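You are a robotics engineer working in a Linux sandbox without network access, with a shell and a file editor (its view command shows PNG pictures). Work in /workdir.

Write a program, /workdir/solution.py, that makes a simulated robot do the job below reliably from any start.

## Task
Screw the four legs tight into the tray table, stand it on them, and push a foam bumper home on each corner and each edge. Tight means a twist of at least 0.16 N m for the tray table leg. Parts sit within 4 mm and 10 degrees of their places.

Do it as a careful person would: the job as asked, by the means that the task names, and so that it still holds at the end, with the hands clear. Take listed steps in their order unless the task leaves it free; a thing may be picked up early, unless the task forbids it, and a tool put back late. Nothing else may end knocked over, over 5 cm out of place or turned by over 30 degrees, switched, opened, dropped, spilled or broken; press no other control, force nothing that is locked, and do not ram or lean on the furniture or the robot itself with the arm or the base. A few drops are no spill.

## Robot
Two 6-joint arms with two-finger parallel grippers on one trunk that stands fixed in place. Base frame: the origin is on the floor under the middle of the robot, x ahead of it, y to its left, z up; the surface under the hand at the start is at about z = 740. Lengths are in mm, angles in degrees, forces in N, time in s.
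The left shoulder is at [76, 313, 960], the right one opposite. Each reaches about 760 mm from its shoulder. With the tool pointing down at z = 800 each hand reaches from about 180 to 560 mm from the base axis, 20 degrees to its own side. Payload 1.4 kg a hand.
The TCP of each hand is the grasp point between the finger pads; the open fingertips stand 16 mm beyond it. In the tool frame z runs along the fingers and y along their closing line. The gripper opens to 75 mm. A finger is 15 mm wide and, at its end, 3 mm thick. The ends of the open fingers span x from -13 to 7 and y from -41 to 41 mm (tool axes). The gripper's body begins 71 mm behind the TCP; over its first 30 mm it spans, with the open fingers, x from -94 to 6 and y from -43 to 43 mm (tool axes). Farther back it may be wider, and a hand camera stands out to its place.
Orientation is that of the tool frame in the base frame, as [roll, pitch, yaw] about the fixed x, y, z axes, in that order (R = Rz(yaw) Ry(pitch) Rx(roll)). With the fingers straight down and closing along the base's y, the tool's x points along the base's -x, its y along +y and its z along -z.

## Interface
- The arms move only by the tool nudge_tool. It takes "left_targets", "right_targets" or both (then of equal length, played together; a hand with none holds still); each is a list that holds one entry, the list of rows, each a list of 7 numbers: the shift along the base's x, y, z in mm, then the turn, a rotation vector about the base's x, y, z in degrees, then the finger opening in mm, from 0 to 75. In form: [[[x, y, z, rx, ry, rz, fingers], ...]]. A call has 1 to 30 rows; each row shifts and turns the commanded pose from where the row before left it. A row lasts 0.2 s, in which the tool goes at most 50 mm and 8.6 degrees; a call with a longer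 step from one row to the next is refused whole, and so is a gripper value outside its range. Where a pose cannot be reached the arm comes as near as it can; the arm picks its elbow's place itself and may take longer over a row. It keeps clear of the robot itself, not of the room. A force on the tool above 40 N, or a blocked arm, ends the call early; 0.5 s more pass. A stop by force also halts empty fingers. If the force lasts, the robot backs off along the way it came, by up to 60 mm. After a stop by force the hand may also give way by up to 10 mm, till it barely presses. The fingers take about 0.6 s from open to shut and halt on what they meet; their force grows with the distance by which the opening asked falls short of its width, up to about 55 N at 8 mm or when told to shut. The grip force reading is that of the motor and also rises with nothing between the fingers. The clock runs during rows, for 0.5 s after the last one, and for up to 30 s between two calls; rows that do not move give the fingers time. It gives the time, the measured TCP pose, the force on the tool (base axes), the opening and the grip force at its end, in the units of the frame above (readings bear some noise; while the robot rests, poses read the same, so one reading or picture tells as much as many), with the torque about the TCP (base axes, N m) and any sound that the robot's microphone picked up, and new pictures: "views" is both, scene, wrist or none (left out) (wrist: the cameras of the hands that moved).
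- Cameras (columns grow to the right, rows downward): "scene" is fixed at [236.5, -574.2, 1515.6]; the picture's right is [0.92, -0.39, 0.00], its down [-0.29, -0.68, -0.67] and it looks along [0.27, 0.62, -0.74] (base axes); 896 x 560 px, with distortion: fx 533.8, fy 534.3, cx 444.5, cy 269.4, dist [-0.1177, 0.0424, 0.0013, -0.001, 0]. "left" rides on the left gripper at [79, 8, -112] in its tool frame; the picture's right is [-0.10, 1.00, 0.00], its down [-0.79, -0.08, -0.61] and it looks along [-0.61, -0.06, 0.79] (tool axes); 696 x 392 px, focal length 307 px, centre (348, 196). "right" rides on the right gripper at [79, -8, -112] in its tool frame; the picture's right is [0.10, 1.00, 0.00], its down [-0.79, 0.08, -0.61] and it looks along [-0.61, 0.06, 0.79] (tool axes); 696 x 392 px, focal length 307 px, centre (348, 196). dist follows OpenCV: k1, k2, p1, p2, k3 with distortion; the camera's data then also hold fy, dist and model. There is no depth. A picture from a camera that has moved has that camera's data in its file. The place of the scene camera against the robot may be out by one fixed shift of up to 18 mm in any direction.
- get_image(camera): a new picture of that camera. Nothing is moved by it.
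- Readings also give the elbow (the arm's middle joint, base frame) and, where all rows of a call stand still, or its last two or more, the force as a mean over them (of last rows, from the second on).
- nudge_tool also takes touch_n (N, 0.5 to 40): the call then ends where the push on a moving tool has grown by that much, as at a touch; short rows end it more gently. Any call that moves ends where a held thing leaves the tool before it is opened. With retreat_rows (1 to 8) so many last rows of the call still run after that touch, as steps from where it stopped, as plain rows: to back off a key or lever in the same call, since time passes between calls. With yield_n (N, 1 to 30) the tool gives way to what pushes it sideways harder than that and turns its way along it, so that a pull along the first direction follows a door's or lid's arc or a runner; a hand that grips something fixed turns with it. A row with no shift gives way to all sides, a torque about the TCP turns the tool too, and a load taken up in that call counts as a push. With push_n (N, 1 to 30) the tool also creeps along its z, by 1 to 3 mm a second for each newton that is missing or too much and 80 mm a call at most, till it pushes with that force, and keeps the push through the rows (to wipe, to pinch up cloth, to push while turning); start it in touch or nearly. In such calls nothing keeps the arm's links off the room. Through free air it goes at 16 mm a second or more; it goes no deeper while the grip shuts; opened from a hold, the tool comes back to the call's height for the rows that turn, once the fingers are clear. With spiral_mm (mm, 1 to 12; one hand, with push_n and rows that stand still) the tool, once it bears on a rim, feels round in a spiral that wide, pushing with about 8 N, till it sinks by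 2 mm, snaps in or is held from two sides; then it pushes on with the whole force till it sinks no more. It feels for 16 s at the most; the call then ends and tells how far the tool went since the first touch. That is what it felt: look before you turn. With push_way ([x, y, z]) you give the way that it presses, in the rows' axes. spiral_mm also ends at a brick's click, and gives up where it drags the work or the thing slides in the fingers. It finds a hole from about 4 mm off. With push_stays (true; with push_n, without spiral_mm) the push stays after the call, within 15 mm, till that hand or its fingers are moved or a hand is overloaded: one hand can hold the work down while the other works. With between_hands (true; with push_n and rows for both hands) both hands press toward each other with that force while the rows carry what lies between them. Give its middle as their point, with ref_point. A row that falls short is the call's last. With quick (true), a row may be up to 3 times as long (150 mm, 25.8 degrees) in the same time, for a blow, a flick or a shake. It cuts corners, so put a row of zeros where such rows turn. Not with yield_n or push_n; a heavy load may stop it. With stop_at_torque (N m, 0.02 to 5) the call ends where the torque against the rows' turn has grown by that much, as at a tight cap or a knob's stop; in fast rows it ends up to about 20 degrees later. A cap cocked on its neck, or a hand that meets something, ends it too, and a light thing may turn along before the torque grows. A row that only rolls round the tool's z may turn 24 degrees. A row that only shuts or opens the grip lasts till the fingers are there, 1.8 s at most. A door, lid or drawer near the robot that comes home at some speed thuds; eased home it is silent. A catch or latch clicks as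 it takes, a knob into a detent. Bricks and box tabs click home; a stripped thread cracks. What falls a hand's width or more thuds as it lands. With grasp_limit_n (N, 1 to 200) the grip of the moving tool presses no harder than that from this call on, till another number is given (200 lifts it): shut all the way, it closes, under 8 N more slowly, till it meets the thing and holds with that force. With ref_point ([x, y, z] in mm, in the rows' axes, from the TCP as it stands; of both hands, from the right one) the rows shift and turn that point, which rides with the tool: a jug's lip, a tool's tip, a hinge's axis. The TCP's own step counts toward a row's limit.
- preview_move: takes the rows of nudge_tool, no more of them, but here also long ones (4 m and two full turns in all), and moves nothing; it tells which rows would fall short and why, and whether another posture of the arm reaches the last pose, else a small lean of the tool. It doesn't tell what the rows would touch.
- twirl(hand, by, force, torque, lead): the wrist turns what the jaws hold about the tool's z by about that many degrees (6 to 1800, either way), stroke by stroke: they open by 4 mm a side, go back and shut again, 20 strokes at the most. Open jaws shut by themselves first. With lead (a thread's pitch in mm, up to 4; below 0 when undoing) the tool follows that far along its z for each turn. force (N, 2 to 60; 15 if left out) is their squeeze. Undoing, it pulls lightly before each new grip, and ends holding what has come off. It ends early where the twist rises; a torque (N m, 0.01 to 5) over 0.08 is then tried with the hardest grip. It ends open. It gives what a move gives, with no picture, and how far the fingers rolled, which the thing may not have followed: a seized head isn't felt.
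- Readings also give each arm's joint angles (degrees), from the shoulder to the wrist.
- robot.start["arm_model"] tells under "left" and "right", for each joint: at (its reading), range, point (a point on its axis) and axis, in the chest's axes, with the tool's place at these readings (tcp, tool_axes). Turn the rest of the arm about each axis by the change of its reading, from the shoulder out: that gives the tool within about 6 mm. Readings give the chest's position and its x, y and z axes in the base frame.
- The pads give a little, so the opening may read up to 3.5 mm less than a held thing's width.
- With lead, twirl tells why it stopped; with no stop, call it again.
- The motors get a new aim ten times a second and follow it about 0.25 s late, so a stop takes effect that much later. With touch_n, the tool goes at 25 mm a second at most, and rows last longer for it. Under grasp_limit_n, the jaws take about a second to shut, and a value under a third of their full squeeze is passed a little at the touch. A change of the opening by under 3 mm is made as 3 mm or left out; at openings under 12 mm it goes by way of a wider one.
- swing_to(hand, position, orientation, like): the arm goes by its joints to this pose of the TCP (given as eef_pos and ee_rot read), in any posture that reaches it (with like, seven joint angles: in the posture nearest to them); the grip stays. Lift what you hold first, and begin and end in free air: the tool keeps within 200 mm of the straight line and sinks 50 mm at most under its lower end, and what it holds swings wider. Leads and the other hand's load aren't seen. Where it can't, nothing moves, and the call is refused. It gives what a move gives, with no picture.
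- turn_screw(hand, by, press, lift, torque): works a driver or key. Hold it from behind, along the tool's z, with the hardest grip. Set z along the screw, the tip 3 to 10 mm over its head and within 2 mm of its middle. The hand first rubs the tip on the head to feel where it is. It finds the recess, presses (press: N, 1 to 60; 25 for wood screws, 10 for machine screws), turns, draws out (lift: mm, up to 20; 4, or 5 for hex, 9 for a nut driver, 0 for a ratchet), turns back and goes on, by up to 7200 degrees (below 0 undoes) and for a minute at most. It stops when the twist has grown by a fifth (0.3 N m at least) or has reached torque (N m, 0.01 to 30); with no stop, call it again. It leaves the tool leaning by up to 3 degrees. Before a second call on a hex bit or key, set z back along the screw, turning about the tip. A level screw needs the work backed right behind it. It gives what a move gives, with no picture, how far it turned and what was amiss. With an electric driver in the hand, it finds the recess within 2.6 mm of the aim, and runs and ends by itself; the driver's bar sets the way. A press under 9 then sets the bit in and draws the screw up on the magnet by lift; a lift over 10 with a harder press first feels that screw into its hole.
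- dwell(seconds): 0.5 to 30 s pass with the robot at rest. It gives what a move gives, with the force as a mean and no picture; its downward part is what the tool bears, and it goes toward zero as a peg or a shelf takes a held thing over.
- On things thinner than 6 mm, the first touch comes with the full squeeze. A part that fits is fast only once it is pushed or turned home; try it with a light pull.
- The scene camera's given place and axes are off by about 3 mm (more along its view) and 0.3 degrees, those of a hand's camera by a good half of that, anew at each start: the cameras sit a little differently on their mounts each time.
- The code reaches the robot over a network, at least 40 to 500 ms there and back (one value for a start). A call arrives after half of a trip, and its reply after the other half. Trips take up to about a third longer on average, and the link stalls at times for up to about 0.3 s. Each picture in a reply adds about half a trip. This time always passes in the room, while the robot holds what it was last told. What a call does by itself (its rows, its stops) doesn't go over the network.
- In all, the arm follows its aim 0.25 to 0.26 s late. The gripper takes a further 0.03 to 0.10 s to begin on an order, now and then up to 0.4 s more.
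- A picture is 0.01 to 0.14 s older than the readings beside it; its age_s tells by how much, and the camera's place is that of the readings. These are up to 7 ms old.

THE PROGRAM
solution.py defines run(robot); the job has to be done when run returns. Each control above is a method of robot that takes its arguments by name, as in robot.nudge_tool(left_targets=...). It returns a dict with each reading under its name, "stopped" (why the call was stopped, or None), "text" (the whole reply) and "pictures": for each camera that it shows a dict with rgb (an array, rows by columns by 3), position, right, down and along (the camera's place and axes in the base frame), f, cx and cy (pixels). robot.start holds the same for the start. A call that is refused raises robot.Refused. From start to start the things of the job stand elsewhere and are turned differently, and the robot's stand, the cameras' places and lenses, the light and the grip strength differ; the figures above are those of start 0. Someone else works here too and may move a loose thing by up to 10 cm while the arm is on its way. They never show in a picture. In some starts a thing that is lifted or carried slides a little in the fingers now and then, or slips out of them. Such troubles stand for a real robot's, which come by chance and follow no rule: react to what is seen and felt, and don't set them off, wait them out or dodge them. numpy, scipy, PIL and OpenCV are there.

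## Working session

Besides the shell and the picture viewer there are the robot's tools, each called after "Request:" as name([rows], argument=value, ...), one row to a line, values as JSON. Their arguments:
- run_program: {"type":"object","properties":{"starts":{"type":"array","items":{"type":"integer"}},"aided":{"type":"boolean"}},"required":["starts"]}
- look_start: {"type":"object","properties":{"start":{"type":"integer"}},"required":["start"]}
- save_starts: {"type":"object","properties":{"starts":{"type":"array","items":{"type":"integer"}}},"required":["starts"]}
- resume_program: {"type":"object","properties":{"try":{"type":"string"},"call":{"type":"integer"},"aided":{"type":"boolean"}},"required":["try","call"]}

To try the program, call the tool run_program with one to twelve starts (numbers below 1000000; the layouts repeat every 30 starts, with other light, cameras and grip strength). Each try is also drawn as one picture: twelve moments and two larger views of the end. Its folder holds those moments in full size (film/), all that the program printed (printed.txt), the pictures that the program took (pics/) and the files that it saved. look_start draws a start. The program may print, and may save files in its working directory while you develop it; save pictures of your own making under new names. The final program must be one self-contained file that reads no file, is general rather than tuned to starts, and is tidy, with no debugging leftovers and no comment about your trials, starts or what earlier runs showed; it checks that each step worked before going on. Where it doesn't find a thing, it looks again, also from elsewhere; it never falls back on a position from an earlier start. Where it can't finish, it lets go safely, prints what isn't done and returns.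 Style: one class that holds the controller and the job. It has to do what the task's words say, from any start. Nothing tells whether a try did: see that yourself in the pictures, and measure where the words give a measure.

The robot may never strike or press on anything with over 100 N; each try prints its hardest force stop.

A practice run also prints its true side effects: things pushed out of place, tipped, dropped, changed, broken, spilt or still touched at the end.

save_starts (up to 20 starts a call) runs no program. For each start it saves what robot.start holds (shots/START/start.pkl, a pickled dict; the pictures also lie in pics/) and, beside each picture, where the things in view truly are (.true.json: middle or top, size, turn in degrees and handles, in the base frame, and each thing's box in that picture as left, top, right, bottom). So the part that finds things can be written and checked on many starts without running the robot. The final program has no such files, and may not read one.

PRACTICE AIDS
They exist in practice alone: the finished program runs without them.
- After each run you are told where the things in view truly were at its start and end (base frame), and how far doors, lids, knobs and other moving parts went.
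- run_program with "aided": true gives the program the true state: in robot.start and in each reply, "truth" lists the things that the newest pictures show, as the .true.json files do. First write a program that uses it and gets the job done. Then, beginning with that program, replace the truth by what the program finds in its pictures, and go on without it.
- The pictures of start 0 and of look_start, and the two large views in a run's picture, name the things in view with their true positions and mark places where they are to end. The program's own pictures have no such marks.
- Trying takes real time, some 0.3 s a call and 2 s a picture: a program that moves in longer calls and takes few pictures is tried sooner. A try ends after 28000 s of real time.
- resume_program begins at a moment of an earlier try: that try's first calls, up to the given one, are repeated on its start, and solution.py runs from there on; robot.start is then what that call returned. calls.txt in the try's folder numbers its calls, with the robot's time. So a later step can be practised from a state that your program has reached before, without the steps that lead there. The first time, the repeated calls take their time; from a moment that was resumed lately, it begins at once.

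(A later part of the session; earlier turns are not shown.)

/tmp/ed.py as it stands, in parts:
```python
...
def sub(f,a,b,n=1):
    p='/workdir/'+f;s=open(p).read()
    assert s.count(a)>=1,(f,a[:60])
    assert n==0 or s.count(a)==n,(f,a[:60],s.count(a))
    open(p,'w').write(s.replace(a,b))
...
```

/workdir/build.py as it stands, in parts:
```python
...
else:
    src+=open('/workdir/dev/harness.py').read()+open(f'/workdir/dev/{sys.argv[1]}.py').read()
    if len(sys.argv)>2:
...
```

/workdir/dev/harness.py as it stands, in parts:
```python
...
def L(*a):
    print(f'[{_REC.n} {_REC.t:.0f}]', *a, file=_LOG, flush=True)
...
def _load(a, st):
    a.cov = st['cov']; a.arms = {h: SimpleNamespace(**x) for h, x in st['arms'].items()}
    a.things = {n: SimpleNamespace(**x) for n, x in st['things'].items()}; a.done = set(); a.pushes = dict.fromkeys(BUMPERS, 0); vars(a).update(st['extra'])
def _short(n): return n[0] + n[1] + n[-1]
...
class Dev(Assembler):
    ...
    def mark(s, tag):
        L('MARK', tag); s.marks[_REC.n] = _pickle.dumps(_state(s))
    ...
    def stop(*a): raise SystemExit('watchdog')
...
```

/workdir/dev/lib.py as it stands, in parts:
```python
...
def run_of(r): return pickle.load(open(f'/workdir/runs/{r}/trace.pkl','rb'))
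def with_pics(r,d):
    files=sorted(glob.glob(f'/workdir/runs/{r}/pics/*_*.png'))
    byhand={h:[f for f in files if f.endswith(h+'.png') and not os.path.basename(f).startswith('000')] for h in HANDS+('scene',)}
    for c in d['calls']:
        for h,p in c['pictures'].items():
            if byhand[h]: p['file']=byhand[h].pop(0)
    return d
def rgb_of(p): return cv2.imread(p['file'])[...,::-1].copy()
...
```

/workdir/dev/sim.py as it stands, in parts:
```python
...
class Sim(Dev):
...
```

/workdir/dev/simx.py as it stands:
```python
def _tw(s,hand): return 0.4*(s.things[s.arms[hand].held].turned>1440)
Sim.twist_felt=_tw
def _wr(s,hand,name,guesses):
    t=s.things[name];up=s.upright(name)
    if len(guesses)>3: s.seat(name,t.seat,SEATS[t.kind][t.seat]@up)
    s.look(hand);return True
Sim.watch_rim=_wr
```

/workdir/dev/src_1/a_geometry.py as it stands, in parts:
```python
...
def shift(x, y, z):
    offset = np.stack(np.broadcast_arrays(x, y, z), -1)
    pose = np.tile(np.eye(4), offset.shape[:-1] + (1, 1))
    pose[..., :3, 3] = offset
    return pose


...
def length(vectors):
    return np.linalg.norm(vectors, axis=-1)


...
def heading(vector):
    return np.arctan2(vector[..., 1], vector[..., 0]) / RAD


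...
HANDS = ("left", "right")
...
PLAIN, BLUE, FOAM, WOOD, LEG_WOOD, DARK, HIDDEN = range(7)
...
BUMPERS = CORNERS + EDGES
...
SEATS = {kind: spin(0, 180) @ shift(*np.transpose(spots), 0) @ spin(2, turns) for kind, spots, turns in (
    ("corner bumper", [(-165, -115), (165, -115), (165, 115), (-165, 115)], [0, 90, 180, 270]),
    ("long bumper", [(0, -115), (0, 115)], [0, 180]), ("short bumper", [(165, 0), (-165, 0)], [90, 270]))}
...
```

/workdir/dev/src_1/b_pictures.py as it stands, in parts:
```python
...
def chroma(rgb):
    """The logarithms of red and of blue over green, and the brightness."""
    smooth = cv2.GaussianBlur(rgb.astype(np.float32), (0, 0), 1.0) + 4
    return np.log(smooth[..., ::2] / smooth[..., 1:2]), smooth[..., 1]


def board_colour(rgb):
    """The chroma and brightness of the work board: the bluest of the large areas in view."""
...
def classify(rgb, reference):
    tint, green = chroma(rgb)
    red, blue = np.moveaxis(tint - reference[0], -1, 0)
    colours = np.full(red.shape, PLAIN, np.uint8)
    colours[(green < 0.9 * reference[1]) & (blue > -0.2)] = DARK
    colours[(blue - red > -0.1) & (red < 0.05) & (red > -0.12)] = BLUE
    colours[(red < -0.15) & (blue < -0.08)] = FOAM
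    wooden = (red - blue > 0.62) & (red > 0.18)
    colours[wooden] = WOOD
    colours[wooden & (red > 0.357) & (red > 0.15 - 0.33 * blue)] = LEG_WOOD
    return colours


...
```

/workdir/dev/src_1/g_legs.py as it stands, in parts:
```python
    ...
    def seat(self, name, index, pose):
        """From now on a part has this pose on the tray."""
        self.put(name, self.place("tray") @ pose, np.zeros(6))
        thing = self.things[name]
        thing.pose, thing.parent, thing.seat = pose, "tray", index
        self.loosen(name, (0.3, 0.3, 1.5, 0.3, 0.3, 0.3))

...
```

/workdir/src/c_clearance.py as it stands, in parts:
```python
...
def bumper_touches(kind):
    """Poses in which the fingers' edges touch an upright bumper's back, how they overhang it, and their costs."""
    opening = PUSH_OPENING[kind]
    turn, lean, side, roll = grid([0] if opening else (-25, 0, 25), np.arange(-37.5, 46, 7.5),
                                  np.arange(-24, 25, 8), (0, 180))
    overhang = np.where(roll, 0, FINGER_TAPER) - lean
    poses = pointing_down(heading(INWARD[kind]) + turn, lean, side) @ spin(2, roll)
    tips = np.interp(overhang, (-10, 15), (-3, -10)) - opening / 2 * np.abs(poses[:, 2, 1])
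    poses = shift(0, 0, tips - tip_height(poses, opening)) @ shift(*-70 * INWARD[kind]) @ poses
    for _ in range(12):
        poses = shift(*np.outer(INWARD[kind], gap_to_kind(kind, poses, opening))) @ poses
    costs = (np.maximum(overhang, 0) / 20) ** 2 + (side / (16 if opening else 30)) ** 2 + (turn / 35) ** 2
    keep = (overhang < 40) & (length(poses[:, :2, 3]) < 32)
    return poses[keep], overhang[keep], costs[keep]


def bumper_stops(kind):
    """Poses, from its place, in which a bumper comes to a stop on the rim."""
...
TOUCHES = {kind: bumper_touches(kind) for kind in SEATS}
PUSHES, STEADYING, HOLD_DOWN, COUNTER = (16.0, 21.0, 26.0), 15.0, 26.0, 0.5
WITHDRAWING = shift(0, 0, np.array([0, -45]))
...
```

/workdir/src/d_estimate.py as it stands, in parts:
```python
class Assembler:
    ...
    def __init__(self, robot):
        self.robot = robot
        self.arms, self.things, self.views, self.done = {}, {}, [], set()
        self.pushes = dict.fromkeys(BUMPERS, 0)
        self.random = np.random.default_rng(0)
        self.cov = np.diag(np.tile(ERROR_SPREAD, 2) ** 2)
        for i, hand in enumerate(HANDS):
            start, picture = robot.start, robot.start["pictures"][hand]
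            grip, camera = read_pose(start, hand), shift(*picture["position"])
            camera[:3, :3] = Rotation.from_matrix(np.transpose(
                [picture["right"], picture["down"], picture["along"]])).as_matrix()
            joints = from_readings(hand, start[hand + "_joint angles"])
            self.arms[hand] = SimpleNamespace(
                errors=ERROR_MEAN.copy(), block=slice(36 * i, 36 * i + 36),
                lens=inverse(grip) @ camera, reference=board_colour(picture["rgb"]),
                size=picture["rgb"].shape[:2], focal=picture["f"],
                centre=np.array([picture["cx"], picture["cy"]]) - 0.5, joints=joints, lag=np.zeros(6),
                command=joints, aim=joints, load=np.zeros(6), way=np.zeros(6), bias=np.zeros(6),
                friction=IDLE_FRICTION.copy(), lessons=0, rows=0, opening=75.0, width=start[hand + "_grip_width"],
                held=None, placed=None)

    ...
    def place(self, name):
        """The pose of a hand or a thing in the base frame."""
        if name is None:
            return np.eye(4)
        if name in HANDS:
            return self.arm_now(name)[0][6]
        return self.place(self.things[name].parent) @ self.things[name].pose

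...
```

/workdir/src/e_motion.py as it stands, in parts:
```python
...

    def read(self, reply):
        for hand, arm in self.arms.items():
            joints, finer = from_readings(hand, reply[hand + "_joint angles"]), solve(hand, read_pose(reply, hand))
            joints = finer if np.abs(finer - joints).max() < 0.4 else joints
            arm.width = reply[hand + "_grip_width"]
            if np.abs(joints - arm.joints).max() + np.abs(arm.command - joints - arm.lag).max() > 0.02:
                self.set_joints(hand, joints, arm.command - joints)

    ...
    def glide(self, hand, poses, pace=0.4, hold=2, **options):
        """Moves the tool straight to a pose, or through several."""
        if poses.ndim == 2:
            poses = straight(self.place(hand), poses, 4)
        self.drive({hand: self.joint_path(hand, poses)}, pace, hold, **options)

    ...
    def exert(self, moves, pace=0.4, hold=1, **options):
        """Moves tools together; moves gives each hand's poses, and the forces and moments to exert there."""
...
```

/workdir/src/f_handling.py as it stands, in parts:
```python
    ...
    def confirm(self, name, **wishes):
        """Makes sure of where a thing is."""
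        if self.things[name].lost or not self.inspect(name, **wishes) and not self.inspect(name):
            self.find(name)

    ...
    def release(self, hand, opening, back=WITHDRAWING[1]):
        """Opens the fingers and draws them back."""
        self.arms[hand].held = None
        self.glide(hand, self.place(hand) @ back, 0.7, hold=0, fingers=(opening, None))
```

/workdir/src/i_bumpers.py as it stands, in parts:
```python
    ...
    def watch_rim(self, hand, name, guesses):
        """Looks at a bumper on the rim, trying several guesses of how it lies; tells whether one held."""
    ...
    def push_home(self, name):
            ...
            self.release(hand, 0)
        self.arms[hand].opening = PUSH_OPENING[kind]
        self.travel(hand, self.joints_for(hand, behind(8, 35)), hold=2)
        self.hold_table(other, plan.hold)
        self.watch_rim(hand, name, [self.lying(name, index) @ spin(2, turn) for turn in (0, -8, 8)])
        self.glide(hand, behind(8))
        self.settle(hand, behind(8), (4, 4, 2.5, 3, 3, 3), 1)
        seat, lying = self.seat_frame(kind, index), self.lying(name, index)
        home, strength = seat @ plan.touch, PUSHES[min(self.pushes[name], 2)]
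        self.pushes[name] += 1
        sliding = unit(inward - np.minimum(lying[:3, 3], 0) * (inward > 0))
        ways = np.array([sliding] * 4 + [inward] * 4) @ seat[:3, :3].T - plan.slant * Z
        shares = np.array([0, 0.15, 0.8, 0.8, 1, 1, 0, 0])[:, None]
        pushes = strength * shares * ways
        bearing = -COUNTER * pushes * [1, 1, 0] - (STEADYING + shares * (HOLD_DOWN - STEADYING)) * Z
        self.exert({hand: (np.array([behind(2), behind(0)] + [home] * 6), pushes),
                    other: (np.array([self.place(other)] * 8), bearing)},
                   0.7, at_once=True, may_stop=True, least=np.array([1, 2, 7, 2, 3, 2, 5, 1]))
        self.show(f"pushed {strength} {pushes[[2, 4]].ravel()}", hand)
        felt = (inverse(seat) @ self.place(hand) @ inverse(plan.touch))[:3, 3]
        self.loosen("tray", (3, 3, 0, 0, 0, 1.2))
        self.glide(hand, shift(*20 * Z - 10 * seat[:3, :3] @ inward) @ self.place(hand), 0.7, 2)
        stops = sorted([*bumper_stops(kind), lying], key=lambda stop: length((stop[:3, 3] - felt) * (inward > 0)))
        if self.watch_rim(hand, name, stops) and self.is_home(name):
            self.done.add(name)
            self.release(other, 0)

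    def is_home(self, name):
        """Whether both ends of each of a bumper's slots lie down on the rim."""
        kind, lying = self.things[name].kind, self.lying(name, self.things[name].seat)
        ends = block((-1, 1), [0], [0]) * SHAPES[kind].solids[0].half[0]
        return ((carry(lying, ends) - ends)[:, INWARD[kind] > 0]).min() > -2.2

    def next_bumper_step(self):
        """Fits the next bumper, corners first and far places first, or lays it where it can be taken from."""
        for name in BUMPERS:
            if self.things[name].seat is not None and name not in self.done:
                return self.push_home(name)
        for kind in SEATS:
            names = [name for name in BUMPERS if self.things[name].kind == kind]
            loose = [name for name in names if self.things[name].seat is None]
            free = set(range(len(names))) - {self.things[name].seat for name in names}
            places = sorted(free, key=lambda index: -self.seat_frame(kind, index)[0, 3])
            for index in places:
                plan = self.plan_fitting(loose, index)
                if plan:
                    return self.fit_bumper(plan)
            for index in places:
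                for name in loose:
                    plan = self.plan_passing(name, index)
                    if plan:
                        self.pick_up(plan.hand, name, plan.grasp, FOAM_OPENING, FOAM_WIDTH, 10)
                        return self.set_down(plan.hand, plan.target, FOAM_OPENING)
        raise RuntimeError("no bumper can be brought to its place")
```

View /workdir/pics/o.png

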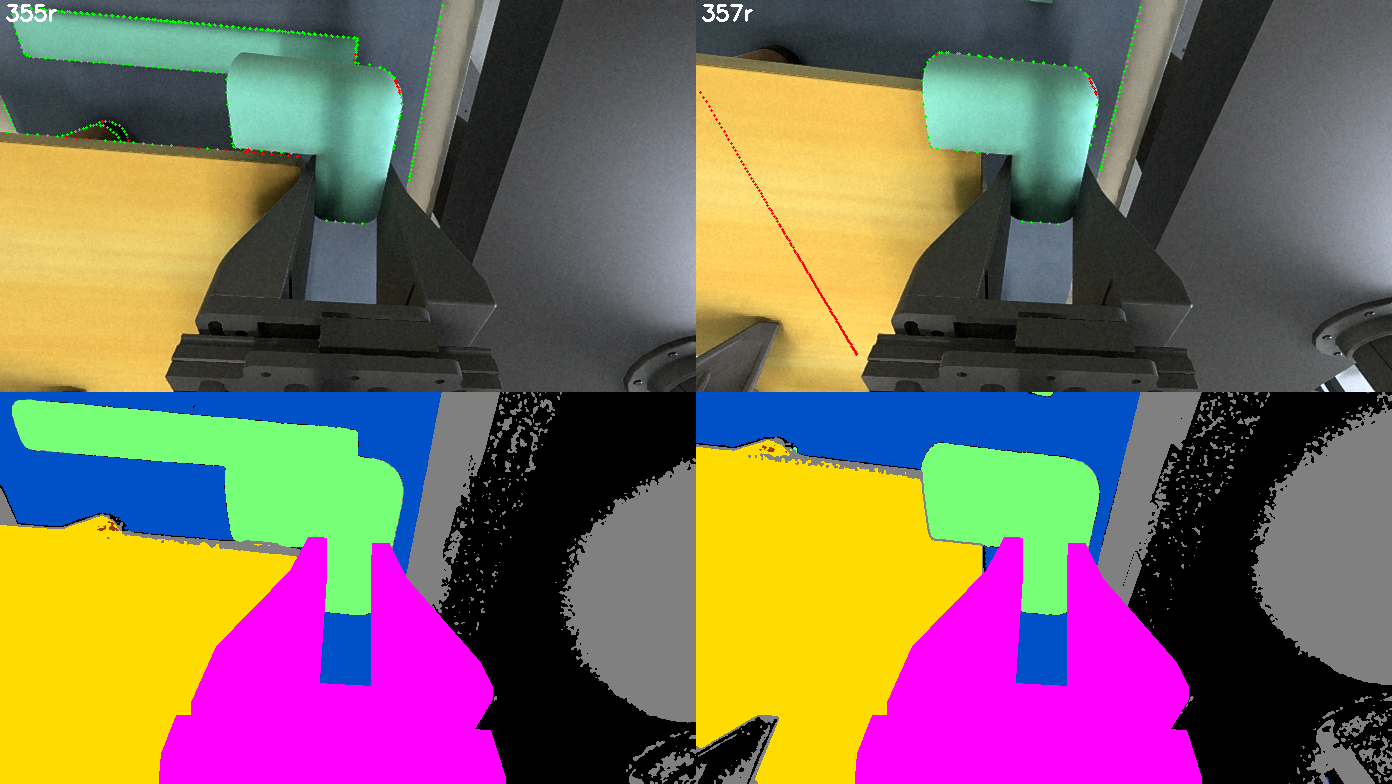

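```bash
cd /workdir; cat > dev/x.py <<'EOF'
exec(open('/workdir/dev/lib.py').read())
np.set_printoptions(precision=2)
r='041_start22';d=with_pics(r,run_of(r))
for n,pts in ((357,[(150,y) for y in range(64,92,2)]+[(75,54),(440,60),(450,40),(600,100)]),(355,[(200,y) for y in range(142,166,2)])):
    m,h,st=[t for t in d['trace'] if t[0]==n][0];st=pickle.loads(st);st['cov']=None;a=Dev.__new__(Dev);_load(a,st);p=[c for c in d['calls'] if c['n']==n][0]['pictures'][h];rgb=rgb_of(p)
    t,g=chroma(rgb);t=t-a.arms[h].reference[0];print(a.arms[h].reference)
    for x,y in pts: print(n,x,y,rgb[y,x],t[y,x],round(t[y,x,0]-t[y,x,1],2))
# desk colours over starts
for s in range(0,30,2):
    try: st=pickle.load(open(f'shots/{s}/start.pkl','rb'))
    except Exception: continue
    out=[]
    for h in HANDS:
        rgb=st['pictures'][h]['rgb'];ref=board_colour(rgb);t,g=chroma(rgb);t=t-ref[0];c=classify(rgb,ref);w=t[...,0]-t[...,1]
        m=ndimage.binary_erosion((c==PLAIN)&(w>.25),iterations=4);m2=ndimage.binary_erosion(c==WOOD,iterations=3)
        out.append((np.percentile(w[m],[50,90,99]) if m.any() else None,np.percentile(w[m2],[5,50]) if m2.any() else None))
    print(s,out)
EOF
python3 dev/x.py
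```

```text
(array([-0.12,  0.12]), np.float32(92.47802))
357 150 64 [37 44 49] [-0.04 -0.04] -0.01
357 150 66 [39 45 51] [-0.04 -0.05] 0.0
357 150 68 [42 47 49] [ 0.01 -0.12] 0.13
357 150 70 [61 61 50] [ 0.11 -0.34] 0.45
357 150 72 [105 101  65] [ 0.15 -0.5 ] 0.65
357 150 74 [101  99  62] [ 0.16 -0.56] 0.72
357 150 76 [107 101  63] [ 0.18 -0.56] 0.74
357 150 78 [104  98  61] [ 0.19 -0.57] 0.77
357 150 80 [108  93  51] [ 0.26 -0.73] 0.99
357 150 82 [164 132  59] [ 0.33 -0.87] 1.2
357 150 84 [208 168  77] [ 0.33 -0.86] 1.2
357 150 86 [212 171  80] [ 0.33 -0.88] 1.21
357 150 88 [208 169  78] [ 0.33 -0.88] 1.22
357 150 90 [212 171  79] [ 0.33 -0.89] 1.22
357 75 54 [44 35 21] [ 0.34 -0.59] 0.93
357 440 60 [123 119 108] [ 0.16 -0.23] 0.38
357 450 40 [127 125 112] [ 0.15 -0.23] 0.38
357 600 100 [82 82 85] [ 0.11 -0.1 ] 0.21
(array([-0.12,  0.12]), np.float32(92.47802))
355 200 142 [37 42 47] [-0.02 -0.06] 0.04
355 200 144 [32 39 41] [-0.   -0.07] 0.06
355 200 146 [35 41 43] [ 0.04 -0.15] 0.19
355 200 148 [81 78 60] [ 0.14 -0.39] 0.53
355 200 150 [91 87 56] [ 0.17 -0.54] 0.71
355 200 152 [90 83 53] [ 0.19 -0.57] 0.76
355 200 154 [89 82 50] [ 0.2 -0.6] 0.79
355 200 156 [92 81 43] [ 0.25 -0.75] 1.01
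355 200 158 [165 135  68] [ 0.32 -0.84] 1.16
355 200 160 [183 148  65] [ 0.33 -0.88] 1.21
355 200 162 [188 150  65] [ 0.34 -0.91] 1.25
355 200 164 [192 154  70] [ 0.34 -0.88] 1.23
0 [(array([0.4 , 0.43, 0.47]), array([0.8 , 0.83])), (array([0.41, 0.43, 0.45]), array([0.79, 0.83]))]
2 [(array([0.38, 0.43, 0.55]), array([0.8 , 0.83])), (array([0.42, 0.44, 0.46]), array([0.8 , 0.83]))]
4 [(array([0.42, 0.47, 0.53]), array([0.8 , 0.83])), (array([0.42, 0.44, 0.47]), array([0.79, 0.82]))]
6 [(array([0.41, 0.45, 0.51]), array([0.81, 0.84])), (array([0.4 , 0.44, 0.45]), array([0.79, 0.82]))]
8 [(array([0.39, 0.43, 0.45]), array([0.79, 0.82])), (array([0.39, 0.43, 0.45]), array([0.78, 0.81]))]
10 [(array([0.38, 0.44, 0.59]), array([0.81, 0.84])), (array([0.41, 0.44, 0.45]), array([0.79, 0.82]))]
12 [(array([0.4 , 0.43, 0.52]), array([0.79, 0.82])), (array([0.42, 0.44, 0.48]), array([0.8 , 0.84]))]
14 [(array([0.4 , 0.43, 0.46]), array([0.8 , 0.82])), (array([0.43, 0.44, 0.45]), array([0.8 , 0.83]))]
16 [(array([0.39, 0.43, 0.6 ]), array([0.82, 0.84])), (array([0.42, 0.44, 0.46]), array([0.8 , 0.83]))]
18 [(array([0.39, 0.44, 0.49]), array([0.8 , 0.83])), (array([0.4 , 0.44, 0.46]), array([0.81, 0.84]))]
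20 [(array([0.41, 0.44, 0.52]), array([0.81, 0.84])), (array([0.42, 0.44, 0.46]), array([0.8 , 0.83]))]
22 [(array([0.39, 0.42, 0.5 ]), array([0.8 , 0.83])), (array([0.4 , 0.43, 0.46]), array([0.78, 0.82]))]
24 [(array([0.38, 0.43, 0.45]), array([0.82, 0.85])), (array([0.41, 0.44, 0.45]), array([0.81, 0.84]))]
26 [(array([0.38, 0.41, 0.59]), array([0.81, 0.84])), (array([0.4 , 0.43, 0.46]), array([0.8 , 0.83]))]
28 [(array([0.38, 0.42, 0.52]), array([0.78, 0.81])), (array([0.4 , 0.43, 0.46]), array([0.78, 0.81]))]
```

```bash
cd /workdir; cat > /tmp/e.py <<'EOF'
exec(open('/workdir/dev/ed.py').read())
sub('src/b_pictures.py',"(red > 0.18)","(red > 0.11)")
sub('src/e_motion.py','''    def read(self, reply):
''','''    def read(self, reply):
        self.snaps += "snap" in reply["text"]
''')
sub('src/d_estimate.py',"self.pushes = dict.fromkeys(BUMPERS, 0)","self.pushes, self.levels_needed, self.snaps = dict.fromkeys(BUMPERS, 0), dict.fromkeys(SEATS, 0), 0")
sub('dev/harness.py',"a.pushes = dict.fromkeys(BUMPERS, 0);","a.pushes, a.levels_needed, a.snaps = dict.fromkeys(BUMPERS, 0), dict.fromkeys(SEATS, 0), 0;")
f='src/c_clearance.py'
sub(f,"PUSHES, STEADYING, HOLD_DOWN, COUNTER = (16.0, 21.0, 26.0)","PUSHES, STEADYING, HOLD_DOWN, COUNTER = (18.0, 23.0, 27.0, 31.0)")
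sub(f,"costs = (np.maximum(overhang, 0) / 20) ** 2 + (side","costs = (np.maximum(overhang, -10 - overhang).clip(0) / 20) ** 2 + (side")
f='src/i_bumpers.py'
sub(f,'''        home, strength = seat @ plan.touch, PUSHES[min(self.pushes[name], 2)]
        self.pushes[name] += 1
''','''        level = min(self.levels_needed[kind] + self.pushes[name], len(PUSHES) - 1)
        home, strength, snaps = seat @ plan.touch, PUSHES[level], self.snaps
        self.pushes[name] += 1
''')
sub(f,'''        self.glide(hand, shift(*20 * Z - 10 * seat[:3, :3] @ inward) @ self.place(hand), 0.7, 2)
        stops = sorted([*bumper_stops(kind), lying], key=lambda stop: length((stop[:3, 3] - felt) * (inward > 0)))
        if self.watch_rim(hand, name, stops) and self.is_home(name):
            self.done.add(name)
            self.release(other, 0)
''','''        self.glide(hand, shift(*20 * Z - 10 * seat[:3, :3] @ inward) @ self.place(hand), 0.7, 2)
        if self.snaps > snaps:
            self.watch_rim(hand, name, [np.eye(4)])
            self.done.add(name)
            self.levels_needed[kind] = min(level, 2)
            self.release(other, 0)
        else:
            self.watch_rim(hand, name, sorted([*bumper_stops(kind), lying],
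                                              key=lambda stop: length((stop[:3, 3] - felt) * (inward > 0))))
''')
sub(f,'''        """Fits the next bumper, corners first and far places first, or lays it where it can be taken from."""
''','''        """Fits the next bumper, corners first and far places first, or lays it where it can be taken from."""
        if self.things["tray"].lost:
            self.confirm("tray")
''')
EOF
python3 /tmp/e.py; cat >> dev/simx.py <<'EOF'
def _ex(s,moves,*a,**k):
    if k.get('may_stop'): s.snaps+=1
    return Dev.exert(s,moves,*a,**k)
Sim.exert=_ex
EOF
cat > dev/m_b4.py <<'EOF'
def main(a):
    a.things['tray'].lost=False;a.done|={'corner bumper 2'};a.done-={'corner bumper 1','corner bumper 3'};a.pushes=dict.fromkeys(BUMPERS,0)
    for i in range(14):
        if a.done>=set(BUMPERS): break
        a.mark('step');a.next_bumper_step()
    L('tray',a.place('tray')[:3,3],heading(a.place('tray')[:3,0]),a.done)
EOF
python3 dev/sim.py m_b4 041_start22:365 -v | grep -E "fitting|pushing|plan|==|Error|FAILED|MARK (fit|push|pick|set)" | cut -c1-220; python3 build.py m_b4 041_start22 365
```

```text
MARK push_home corner bumper 1
  pushing corner bumper 1 1 left 3.9 at [-5.9 -5.9  8.4] [-0.1 -0.1 -1. ] slant 0.0 q [-16.  44.  62.  64.  -5. -59.] hold [376.   2. 903.]
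MARK push_home corner bumper 3
  pushing corner bumper 3 0 right 2.0 at [-5.9 -5.9  8.4] [-0.1 -0.1 -1. ] slant 0.0 q [13. 45. 60. 69.  8. 61.] hold [362. -22. 904.]
  pushing long bumper 1 0 None
  fitting 0 [500.3  -7.4] None
  fitting 1 [270.3  -5.6] None
  plan long bumper 1 right 8.7 slant 172 at [ 5.8  4.  -6.3] to [379.   -8.1 906.4] [ 0. -0. -1.]
MARK pick_up right long bumper 1 10
MARK set_down right
  pushing long bumper 1 0 None
  fitting 0 [500.3  -7.4] long bumper 1 right 3.8 at [0.1 4.  6.4] [ 0.6  0.  -0.8] q [ 27.  46.  64.  42. -26. -39.] hold [380. -15. 905.]
MARK fit_bumper 
MARK pick_up right long bumper 1 12
MARK push_home long bumper 1
  pushing long bumper 1 0 right 3.2 at [-37.7 -21.7   6.1] [ 0.4 -0.2 -0.9] slant 0.05 q [ 22.  47.  62.  47. -15.  26.] hold [380. -16. 905.]
  fitting 1 [270.3  -5.6] None
  plan long bumper 2 None
  fitting 0 [386.6 158.5] None
  fitting 1 [ 384.  -171.5] short bumper 1 right 2.4 at [33.   4.   5.6] [-0.  0. -1.] q [12. 30. 87. 62.  2. 34.] hold [367.  50. 905.]
MARK fit_bumper 
MARK pick_up right short bumper 1 12
MARK push_home short bumper 1
  pushing short bumper 1 1 right 1.6 at [-18.5 -22.4  11.5] [ 0.   0.5 -0.9] slant 0.0 q [ 11.   8. 115.  49. -28. -74.] hold [367.  50. 907.]
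  fitting 1 [270.3  -5.6] None
  plan long bumper 2 None
  fitting 0 [386.6 158.5] None
  plan short bumper 2 right 6.2 slant 7 at [-32.2   4.    6.3] to [359.1 -11.2 906.4] [-0.  0.  1.]
MARK pick_up right short bumper 2 10
MARK set_down right
  fitting 1 [270.3  -5.6] None
  File "<string>", line 2228, in plan_passing
ValueError: cannot reshape array of size 0 into shape (0,newaxis)
== 041_start22:365 calls 89 pics 16 t 212 cpu 14
2519 lines
```

```bash
cd /workdir; ls; wc -l src/*.py; cat dev/m_b4.py
```

```text
build.py
dev
k0.py
lg.sh
maps.py
pics
runs
shots
solution.py
src
start0
summ.py
   365 src/a_geometry.py
   244 src/b_pictures.py
   147 src/c_clearance.py
   404 src/d_estimate.py
   351 src/e_motion.py
   179 src/f_handling.py
   255 src/g_legs.py
   161 src/h_turn.py
   290 src/i_bumpers.py
  2396 total
def main(a):
    a.things['tray'].lost=False;a.done|={'corner bumper 2'};a.done-={'corner bumper 1','corner bumper 3'};a.pushes=dict.fromkeys(BUMPERS,0)
    for i in range(14):
        if a.done>=set(BUMPERS): break
        a.mark('step');a.next_bumper_step()
    L('tray',a.place('tray')[:3,3],heading(a.place('tray')[:3,0]),a.done)
```

```bash
cd /workdir; cat src/i_bumpers.py
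```

```text
    # ----------------------------------------------------------------------------------- bumpers

    def upright(self, name):
        """The half turn, if one is needed, that gives a bumper's frame an upward z axis."""
        return np.eye(4) if self.place(name)[2, 2] > 0 else FLIPPED[self.things[name].kind]

    def seat_frame(self, kind, index):
        return self.place("tray") @ SEATS[kind][index]

    def wrist_load(self, hand, poses, forces):
        """The readings at these poses, and the commands that exert these forces there."""
        joints = self.joints_for(hand, poses)
        frames = chain(hand, joints)
        return joints, joints + torques(frames, frames[..., 6, :3, 3], forces) / STIFFNESS

    def seat_costs(self, hand, kind, index, ignore):
        """For each grasp on a bumper, how awkward it is to bring it onto the rim at this place."""
        entries = ENTRIES[kind]
        ways = self.seat_frame(kind, index) @ entries.poses[:, [0, 1, -1]] @ entries.grasp[:, None]
        ways = np.concatenate([ways, ways[:, -1:] @ WITHDRAWING[1]], 1)
        return self.feasible(hand, ways, entries.cost, 34, ignore, 0.3, 200)

    def pick_costs(self, hand, name, costs=0):
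        """Adds to the cost of each grasp that of picking the bumper up with it."""
        grasps = self.place(name) @ self.upright(name) @ ENTRIES[self.things[name].kind].grasp
        return self.feasible(hand, grasps[:, None] @ WITHDRAWING, costs, FOAM_OPENING, [name], 1.5, 200)

    def plan_hold(self, hand, name, way, push):
        """Where the other hand best presses on the table against a push at the end of a way, or None."""
        other, table, count = OTHER[hand], self.place("tray"), 4000
        spots = carry(table, self.random.uniform((-120, -75, -6), (120, 75, -6), (count, 3)))
        yaw, lean, side, roll = self.random.uniform((-10, -25, -35, -110), (10, 50, 35, 110), (count, 4)).T
        poses = (shift(*spots.T) @ pointing_down(heading(spots - BASE[other]) + yaw, lean, side)
                 @ spin(2, roll) @ shift(-2, 0, -16))
        if self.arms[other].held:
            poses[0], spots[0] = self.place(other), carry(self.place(other), np.array([[2, 0, 16]]))[0]
        force, borne = -HOLD_DOWN * Z - COUNTER * push * [1, 1, 0], TABLE_WEIGHT + HOLD_DOWN - push[2]
        spots, pushed = spots - table[:3, 3], way[-1, :3, 3] - table[:3, 3]
        centre = (HOLD_DOWN * spots - push[2] * pushed + (1 - COUNTER) * push * (TABLE_HEIGHT - BOARD_TOP)) / borne
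        room = (STUDS[0, :2] - np.abs(centre @ table[:3, :2])).min(1)
        turning = (np.cross(pushed - centre, push) + np.cross(spots - centre, force))[:, 2]
        joints, commands = self.wrist_load(other, poses, force)
        costs = ((turning / borne / 25) ** 2 + 20 / np.maximum(room, 1)
                 + (length((commands - joints)[:, 3:]) / 14) ** 2)
        costs[(room < 5) | (slack(commands) < 0) | (poses[:, 2, 2] > -0.7)] = np.inf
        costs[0] -= 2.5 * bool(self.arms[other].held)
        costs = self.feasible(other, poses[:, None] @ WITHDRAWING, costs, 0, ["tray", name], enough=300)
        best = np.argsort(costs)[:min(300, np.isfinite(costs).sum())]
        if not len(best):
            return None
        own = self.spheres_at(hand, self.joints_for(hand, way), 34).reshape(-1, 4)
        gaps = between(self.spheres_at(other, joints[best], 0), own)
        seated, pushing = self.wrist_load(hand, way[-1], push)
        for share in (0.5, 1, 1.2):
            gaps = np.minimum(gaps, between(
                self.spheres_at(other, joints[best] + share * (commands - joints)[best], 0),
                self.spheres_at(hand, seated + share * (pushing - seated), 34)))
        costs = np.where(gaps > 30, costs[best] + 80 / np.maximum(gaps, 1), np.inf)
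        return inverse(table) @ poses[best[np.argmin(costs)]] if np.isfinite(costs.min()) else None

    def plan_fitting(self, names, index):
        """The bumper, hand, entry and hold on the table with which this place is best filled, or None."""
        kind, options = self.things[names[0]].kind, []
        for hand in HANDS:
            at_seat = self.seat_costs(hand, kind, index, names)
            for name in names if np.isfinite(at_seat.min()) else ():
                costs = self.pick_costs(hand, name, at_seat)
                options += [(costs[i], name, hand, i) for i in np.argsort(costs)[:3] if np.isfinite(costs[i])]
        for cost, name, hand, i in sorted(options)[:5]:
            entry = SimpleNamespace(**{key: values[i] for key, values in vars(ENTRIES[kind]).items()})
            way = self.seat_frame(kind, index) @ entry.poses[[0, 1, -1]] @ entry.grasp
            push = self.plan_push(name, index, entry.poses[-1], [hand], way)
            if push:
                return SimpleNamespace(name=name, index=index, hand=hand, entry=entry, hold=push.hold, cost=cost)
        return None

    def plan_push(self, name, index, lying, hands=HANDS, earlier=np.zeros((0, 4, 4))):
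        """The hand, its pose on a bumper that lies like this from its place, and the hold; or None.

        An edge bumper that lies askew is pushed where its lips meet the rim, so that neither end swings out.
        """
        kind, options = self.things[name].kind, []
        seat, (touches, overhangs, costs) = self.seat_frame(kind, index), TOUCHES[kind]
        if kind != "corner bumper" and abs(lying[1, 0]) > 0.02:
            limit = SHAPES[kind].solids[0].half[0] / 3
            touches = shift(np.clip((-15 - lying[1, 3]) / lying[1, 0], -limit, limit), 0, 0) @ touches
        slants = np.tan(np.maximum(overhangs - 12, 0) * RAD)
        pushes = PUSHES[1] * (seat[:3, :3] @ INWARD[kind] - np.outer(slants, Z))
        ways = seat @ np.stack([lying @ shift(*up * Z - 8 * INWARD[kind]) @ touches for up in (35, 0)] + [touches], 1)
        for hand in hands:
            joints, commands = self.wrist_load(hand, ways[:, -1], pushes)
            totals = costs + (length(commands - joints) / 25) ** 2 + np.maximum(-slack(commands), 0) / 2
            totals = self.feasible(hand, ways, np.where(slack(commands) > -8, totals, np.inf),
                                   PUSH_OPENING[kind], [name]) + 2 * bool(self.arms[hand].held)
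            options += [(totals[i], hand, i) for i in np.argsort(totals)[:4] if np.isfinite(totals[i])]
        for cost, hand, i in sorted(options):
            hold = self.plan_hold(hand, name, np.concatenate([earlier, ways[i]]), pushes[i])
            if hold is not None:
                return SimpleNamespace(hand=hand, touch=touches[i], slant=slants[i], hold=hold, cost=cost)
        return None

    def places_on_top(self, name):
        """Poses in which a bumper could lie upright on the standing table."""
        table, kind = self.place("tray") @ spin(0, 180), SHAPES[self.things[name].kind]
        x, y, yaw = self.random.uniform((-130, -80, 0), (130, 80, 360), (3000, 3)).T
        poses = shift(x, y, TRAY_HALF[2] + FOAM_HALF) @ spin(2, yaw)
        spheres = placed_spheres(poses, kind.spheres)
        poses = table @ poses[(np.abs(spheres[..., :2]) < TRAY_HALF[:2] - FOAM_LIP - 22).all((1, 2))][:300]
        others = [other for other in BUMPERS if other != name and self.things[other].seat is None]
        return poses[self.gap_from(others, placed_spheres(poses, kind.spheres)) > 25]

    def plan_passing(self, name, index):
        """How to lay a bumper on the table top so that it can be taken to this place from there, or None."""
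        kind, poses, upright = self.things[name].kind, self.places_on_top(name), self.upright(name)
        grasps, wishes = ENTRIES[kind].grasp, np.full(len(poses), np.inf)
        for hand in HANDS:
            at_seat = self.seat_costs(hand, kind, index, [name])
            best = np.argsort(at_seat)[:min(12, np.isfinite(at_seat).sum())]
            if len(best):
                picks = (poses[:, None] @ grasps[best]).reshape(-1, 1, 4, 4) @ WITHDRAWING
                totals = self.rate(hand, picks)[1].reshape(len(poses), -1) + at_seat[best]
                wishes = np.minimum(wishes, np.sort(totals)[:, :3].mean(1))
        fine = np.isfinite(wishes)
        return self.plan_move(name, HANDS, upright @ grasps, ENTRIES[kind].cost, FOAM_OPENING,
                              poses[fine] @ upright, 2 * wishes[fine])

    def hold_table(self, hand, pose):
        """Presses the shut fingers on the table top."""
        if self.arms[hand].held:
            if length(difference(self.place("tray") @ pose, self.place(hand))) < 4:
                return
            self.release(hand, 0)
        self.arms[hand].opening = 0.0
        poses = self.place("tray") @ pose @ shift(0, 0, np.array([-40, -25, -12, -4, 0, 0]))
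        self.travel(hand, self.joints_for(hand, poses[0]), hold=0)
        self.exert({hand: (poses[1:], np.outer([0, 0, 0, 0, -STEADYING], Z))}, 0.5, least=np.array([1, 1, 1, 1, 2]))
        self.arms[hand].held = "tray"
        self.loosen("tray", (1, 1, 0, 0, 0, 0.4))

    def lying(self, name, index):
        """A bumper's upright pose in the frame of one of its places."""
        return inverse(self.seat_frame(self.things[name].kind, index)) @ self.place(name) @ self.upright(name)

    def watch_bumper(self, hand, index):
        """Looks at the bumper in the hand and at the table; tells how it lies from its place."""
        name = self.arms[hand].held
        self.loosen(name, (1, 0.5, 1, 1, 1.5, 1), self.place(hand))
        self.loosen("tray", (1, 1, 0, 0, 0, 0.4))
        self.check_hold(hand)
        L("   off", difference(self.lying(name, index), np.eye(4)), self.arms[hand].width, self.truth_near(self.place(name)[:3, 3], "bumper"), self.truth_near(self.place(name)[:3, 3], "top"))
        return self.lying(name, index)

    def fit_bumper(self, plan):
        """Picks a bumper up and works its slot onto the rim, far enough for it to stay there."""
        name, index, hand, entry = plan.name, plan.index, plan.hand, plan.entry
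        kind, upright = self.things[name].kind, self.upright(name)

        def way():
            squeezed = max(FOAM_WIDTH - 2 - self.arms[hand].width, 0)
            nearer = squeezed / 2 * (entry.poses[-1] @ entry.grasp)[:3, 1] * np.r_[0, np.ones(5)][:, None]
            nearer *= np.sign(nearer @ INWARD[kind])[:, None]
            return self.holding(hand, self.seat_frame(kind, index) @ shift(*nearer.T) @ entry.poses @ upright)

        self.pick_up(hand, name, upright @ entry.grasp, FOAM_OPENING, FOAM_WIDTH, 12)
        self.travel(hand, self.joints_for(hand, way()[0]))
        self.hold_table(OTHER[hand], plan.hold)
        for _ in range(3):
            self.glide(hand, way()[1], 0.35)
            if self.arms[hand].width < 25:
                self.glide(hand, way()[1], 0.35)
            if self.arms[hand].width > 25:
                self.grip(hand, 0, grasp_limit_n=45)
            self.watch_bumper(hand, index)
            self.mark("entry")
            seat, tools = self.seat_frame(kind, index), way()[1:]
            forces = entry.forces[1:] @ seat[:3, :3].T
            levers = carry(seat @ entry.poses[1:], entry.lip[None])[:, 0] - tools[:, :3, 3]
            self.exert({hand: (tools, forces, np.cross(levers, forces) / 1000)}, 0.25, 2, at_once=True, least=3.5)
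            self.show("entered", hand)
            lying = self.watch_bumper(hand, index)
            miss = carry(lying, entry.lip[None])[0] - carry(entry.poses[-1], entry.lip[None])[0]
            L("   miss", miss)
            if miss @ unit(entry.forces[2]) > -9 and abs(miss[2]) < 3:
                return self.leave_on_rim(hand, index)
        raise RuntimeError(f"the {name} didn't go onto the rim")

    def leave_on_rim(self, hand, index):
        name = self.arms[hand].held
        self.attach(name, "tray")
        self.things[name].seat = index
        self.relax(hand)
        self.release(hand, 36)
        self.loosen(name, (2.5, 2.5, 0.5, 1, 1, 4))

    def watch_rim(self, hand, name, guesses):
        """Looks at a bumper on the rim, trying several guesses of how it lies; tells whether one held."""
        kind, index, upright = self.things[name].kind, self.things[name].seat, self.upright(name)
        view, before, results = self.pictures(hand)[0], self.snapshot(), []
        for lying in guesses:
            self.restore(before)
            self.seat(name, index, SEATS[kind][index] @ lying @ upright)
            self.loosen(name, (3, 3, 0, 0.7, 0.7, 3 if name in CORNERS else 1.5))
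            support = self.absorb(view)
            found = support.get(name, SimpleNamespace(share=0, worst=0))
            results.append((found.share + found.worst, self.is_seen(name, support), self.snapshot()))
            if found.worst > 0.88:
                break
        _, is_seen, best = max(results, key=lambda result: result[0])
        self.restore(best)
        L("   rim", [round(r[0], 2) for r in results], difference(self.lying(name, index), np.eye(4)), self.truth_near(self.place(name)[:3, 3], "bumper"), self.truth_near(self.place(name)[:3, 3], "top"))
        return is_seen

    def push_home(self, name):
        """Pushes on the back of a bumper that is on the rim, while the other hand bears against it.

        The push first goes the way that the bumper has still to slide, then straight onto the rim.
        """
        thing, upright = self.things[name], self.upright(name)
        kind, index, inward = thing.kind, thing.seat, INWARD[thing.kind]
        plan = self.plan_push(name, index, self.lying(name, index))
        if plan is None:
            raise RuntimeError(f"the {name} can't be pushed from anywhere")
        hand, other = plan.hand, OTHER[plan.hand]

        def behind(back, up=0):
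            return self.place(name) @ upright @ shift(*up * Z - back * inward) @ plan.touch

        if self.arms[hand].held:
            self.release(hand, 0)
        self.arms[hand].opening = PUSH_OPENING[kind]
        self.travel(hand, self.joints_for(hand, behind(8, 35)), hold=2)
        self.hold_table(other, plan.hold)
        self.watch_rim(hand, name, [self.lying(name, index) @ spin(2, turn) for turn in (0, -8, 8)])
        self.glide(hand, behind(8))
        self.settle(hand, behind(8), (4, 4, 2.5, 3, 3, 3), 1)
        seat, lying = self.seat_frame(kind, index), self.lying(name, index)
        level = min(self.levels_needed[kind] + self.pushes[name], len(PUSHES) - 1)
        home, strength, snaps = seat @ plan.touch, PUSHES[level], self.snaps
        self.pushes[name] += 1
        sliding = unit(inward - np.minimum(lying[:3, 3], 0) * (inward > 0))
        ways = np.array([sliding] * 4 + [inward] * 4) @ seat[:3, :3].T - plan.slant * Z
        shares = np.array([0, 0.15, 0.8, 0.8, 1, 1, 0, 0])[:, None]
        pushes = strength * shares * ways
        bearing = -COUNTER * pushes * [1, 1, 0] - (STEADYING + shares * (HOLD_DOWN - STEADYING)) * Z
        self.exert({hand: (np.array([behind(2), behind(0)] + [home] * 6), pushes),
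                    other: (np.array([self.place(other)] * 8), bearing)},
                   0.7, at_once=True, may_stop=True, least=np.array([1, 2, 7, 2, 3, 2, 5, 1]))
        self.show(f"pushed {strength} {pushes[[2, 4]].ravel()}", hand)
        felt = (inverse(seat) @ self.place(hand) @ inverse(plan.touch))[:3, 3]
        self.loosen("tray", (3, 3, 0, 0, 0, 1.2))
        self.glide(hand, shift(*20 * Z - 10 * seat[:3, :3] @ inward) @ self.place(hand), 0.7, 2)
        if self.snaps > snaps:
            self.watch_rim(hand, name, [np.eye(4)])
            self.done.add(name)
            self.levels_needed[kind] = min(level, 2)
            self.release(other, 0)
        else:
            self.watch_rim(hand, name, sorted([*bumper_stops(kind), lying],
                                              key=lambda stop: length((stop[:3, 3] - felt) * (inward > 0))))

    def is_home(self, name):
        """Whether both ends of each of a bumper's slots lie down on the rim."""
        kind, lying = self.things[name].kind, self.lying(name, self.things[name].seat)
        ends = block((-1, 1), [0], [0]) * SHAPES[kind].solids[0].half[0]
        return ((carry(lying, ends) - ends)[:, INWARD[kind] > 0]).min() > -2.2

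    def next_bumper_step(self):
        """Fits the next bumper, corners first and far places first, or lays it where it can be taken from."""
        if self.things["tray"].lost:
            self.confirm("tray")
        for name in BUMPERS:
            if self.things[name].seat is not None and name not in self.done:
                return self.push_home(name)
        for kind in SEATS:
            names = [name for name in BUMPERS if self.things[name].kind == kind]
            loose = [name for name in names if self.things[name].seat is None]
            free = set(range(len(names))) - {self.things[name].seat for name in names}
            places = sorted(free, key=lambda index: -self.seat_frame(kind, index)[0, 3])
            for index in places:
                plan = self.plan_fitting(loose, index)
                if plan:
                    return self.fit_bumper(plan)
            for index in places:
                for name in loose:
                    plan = self.plan_passing(name, index)
                    if plan:
                        self.pick_up(plan.hand, name, plan.grasp, FOAM_OPENING, FOAM_WIDTH, 10)
                        return self.set_down(plan.hand, plan.target, FOAM_OPENING)
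        raise RuntimeError("no bumper can be brought to its place")
```

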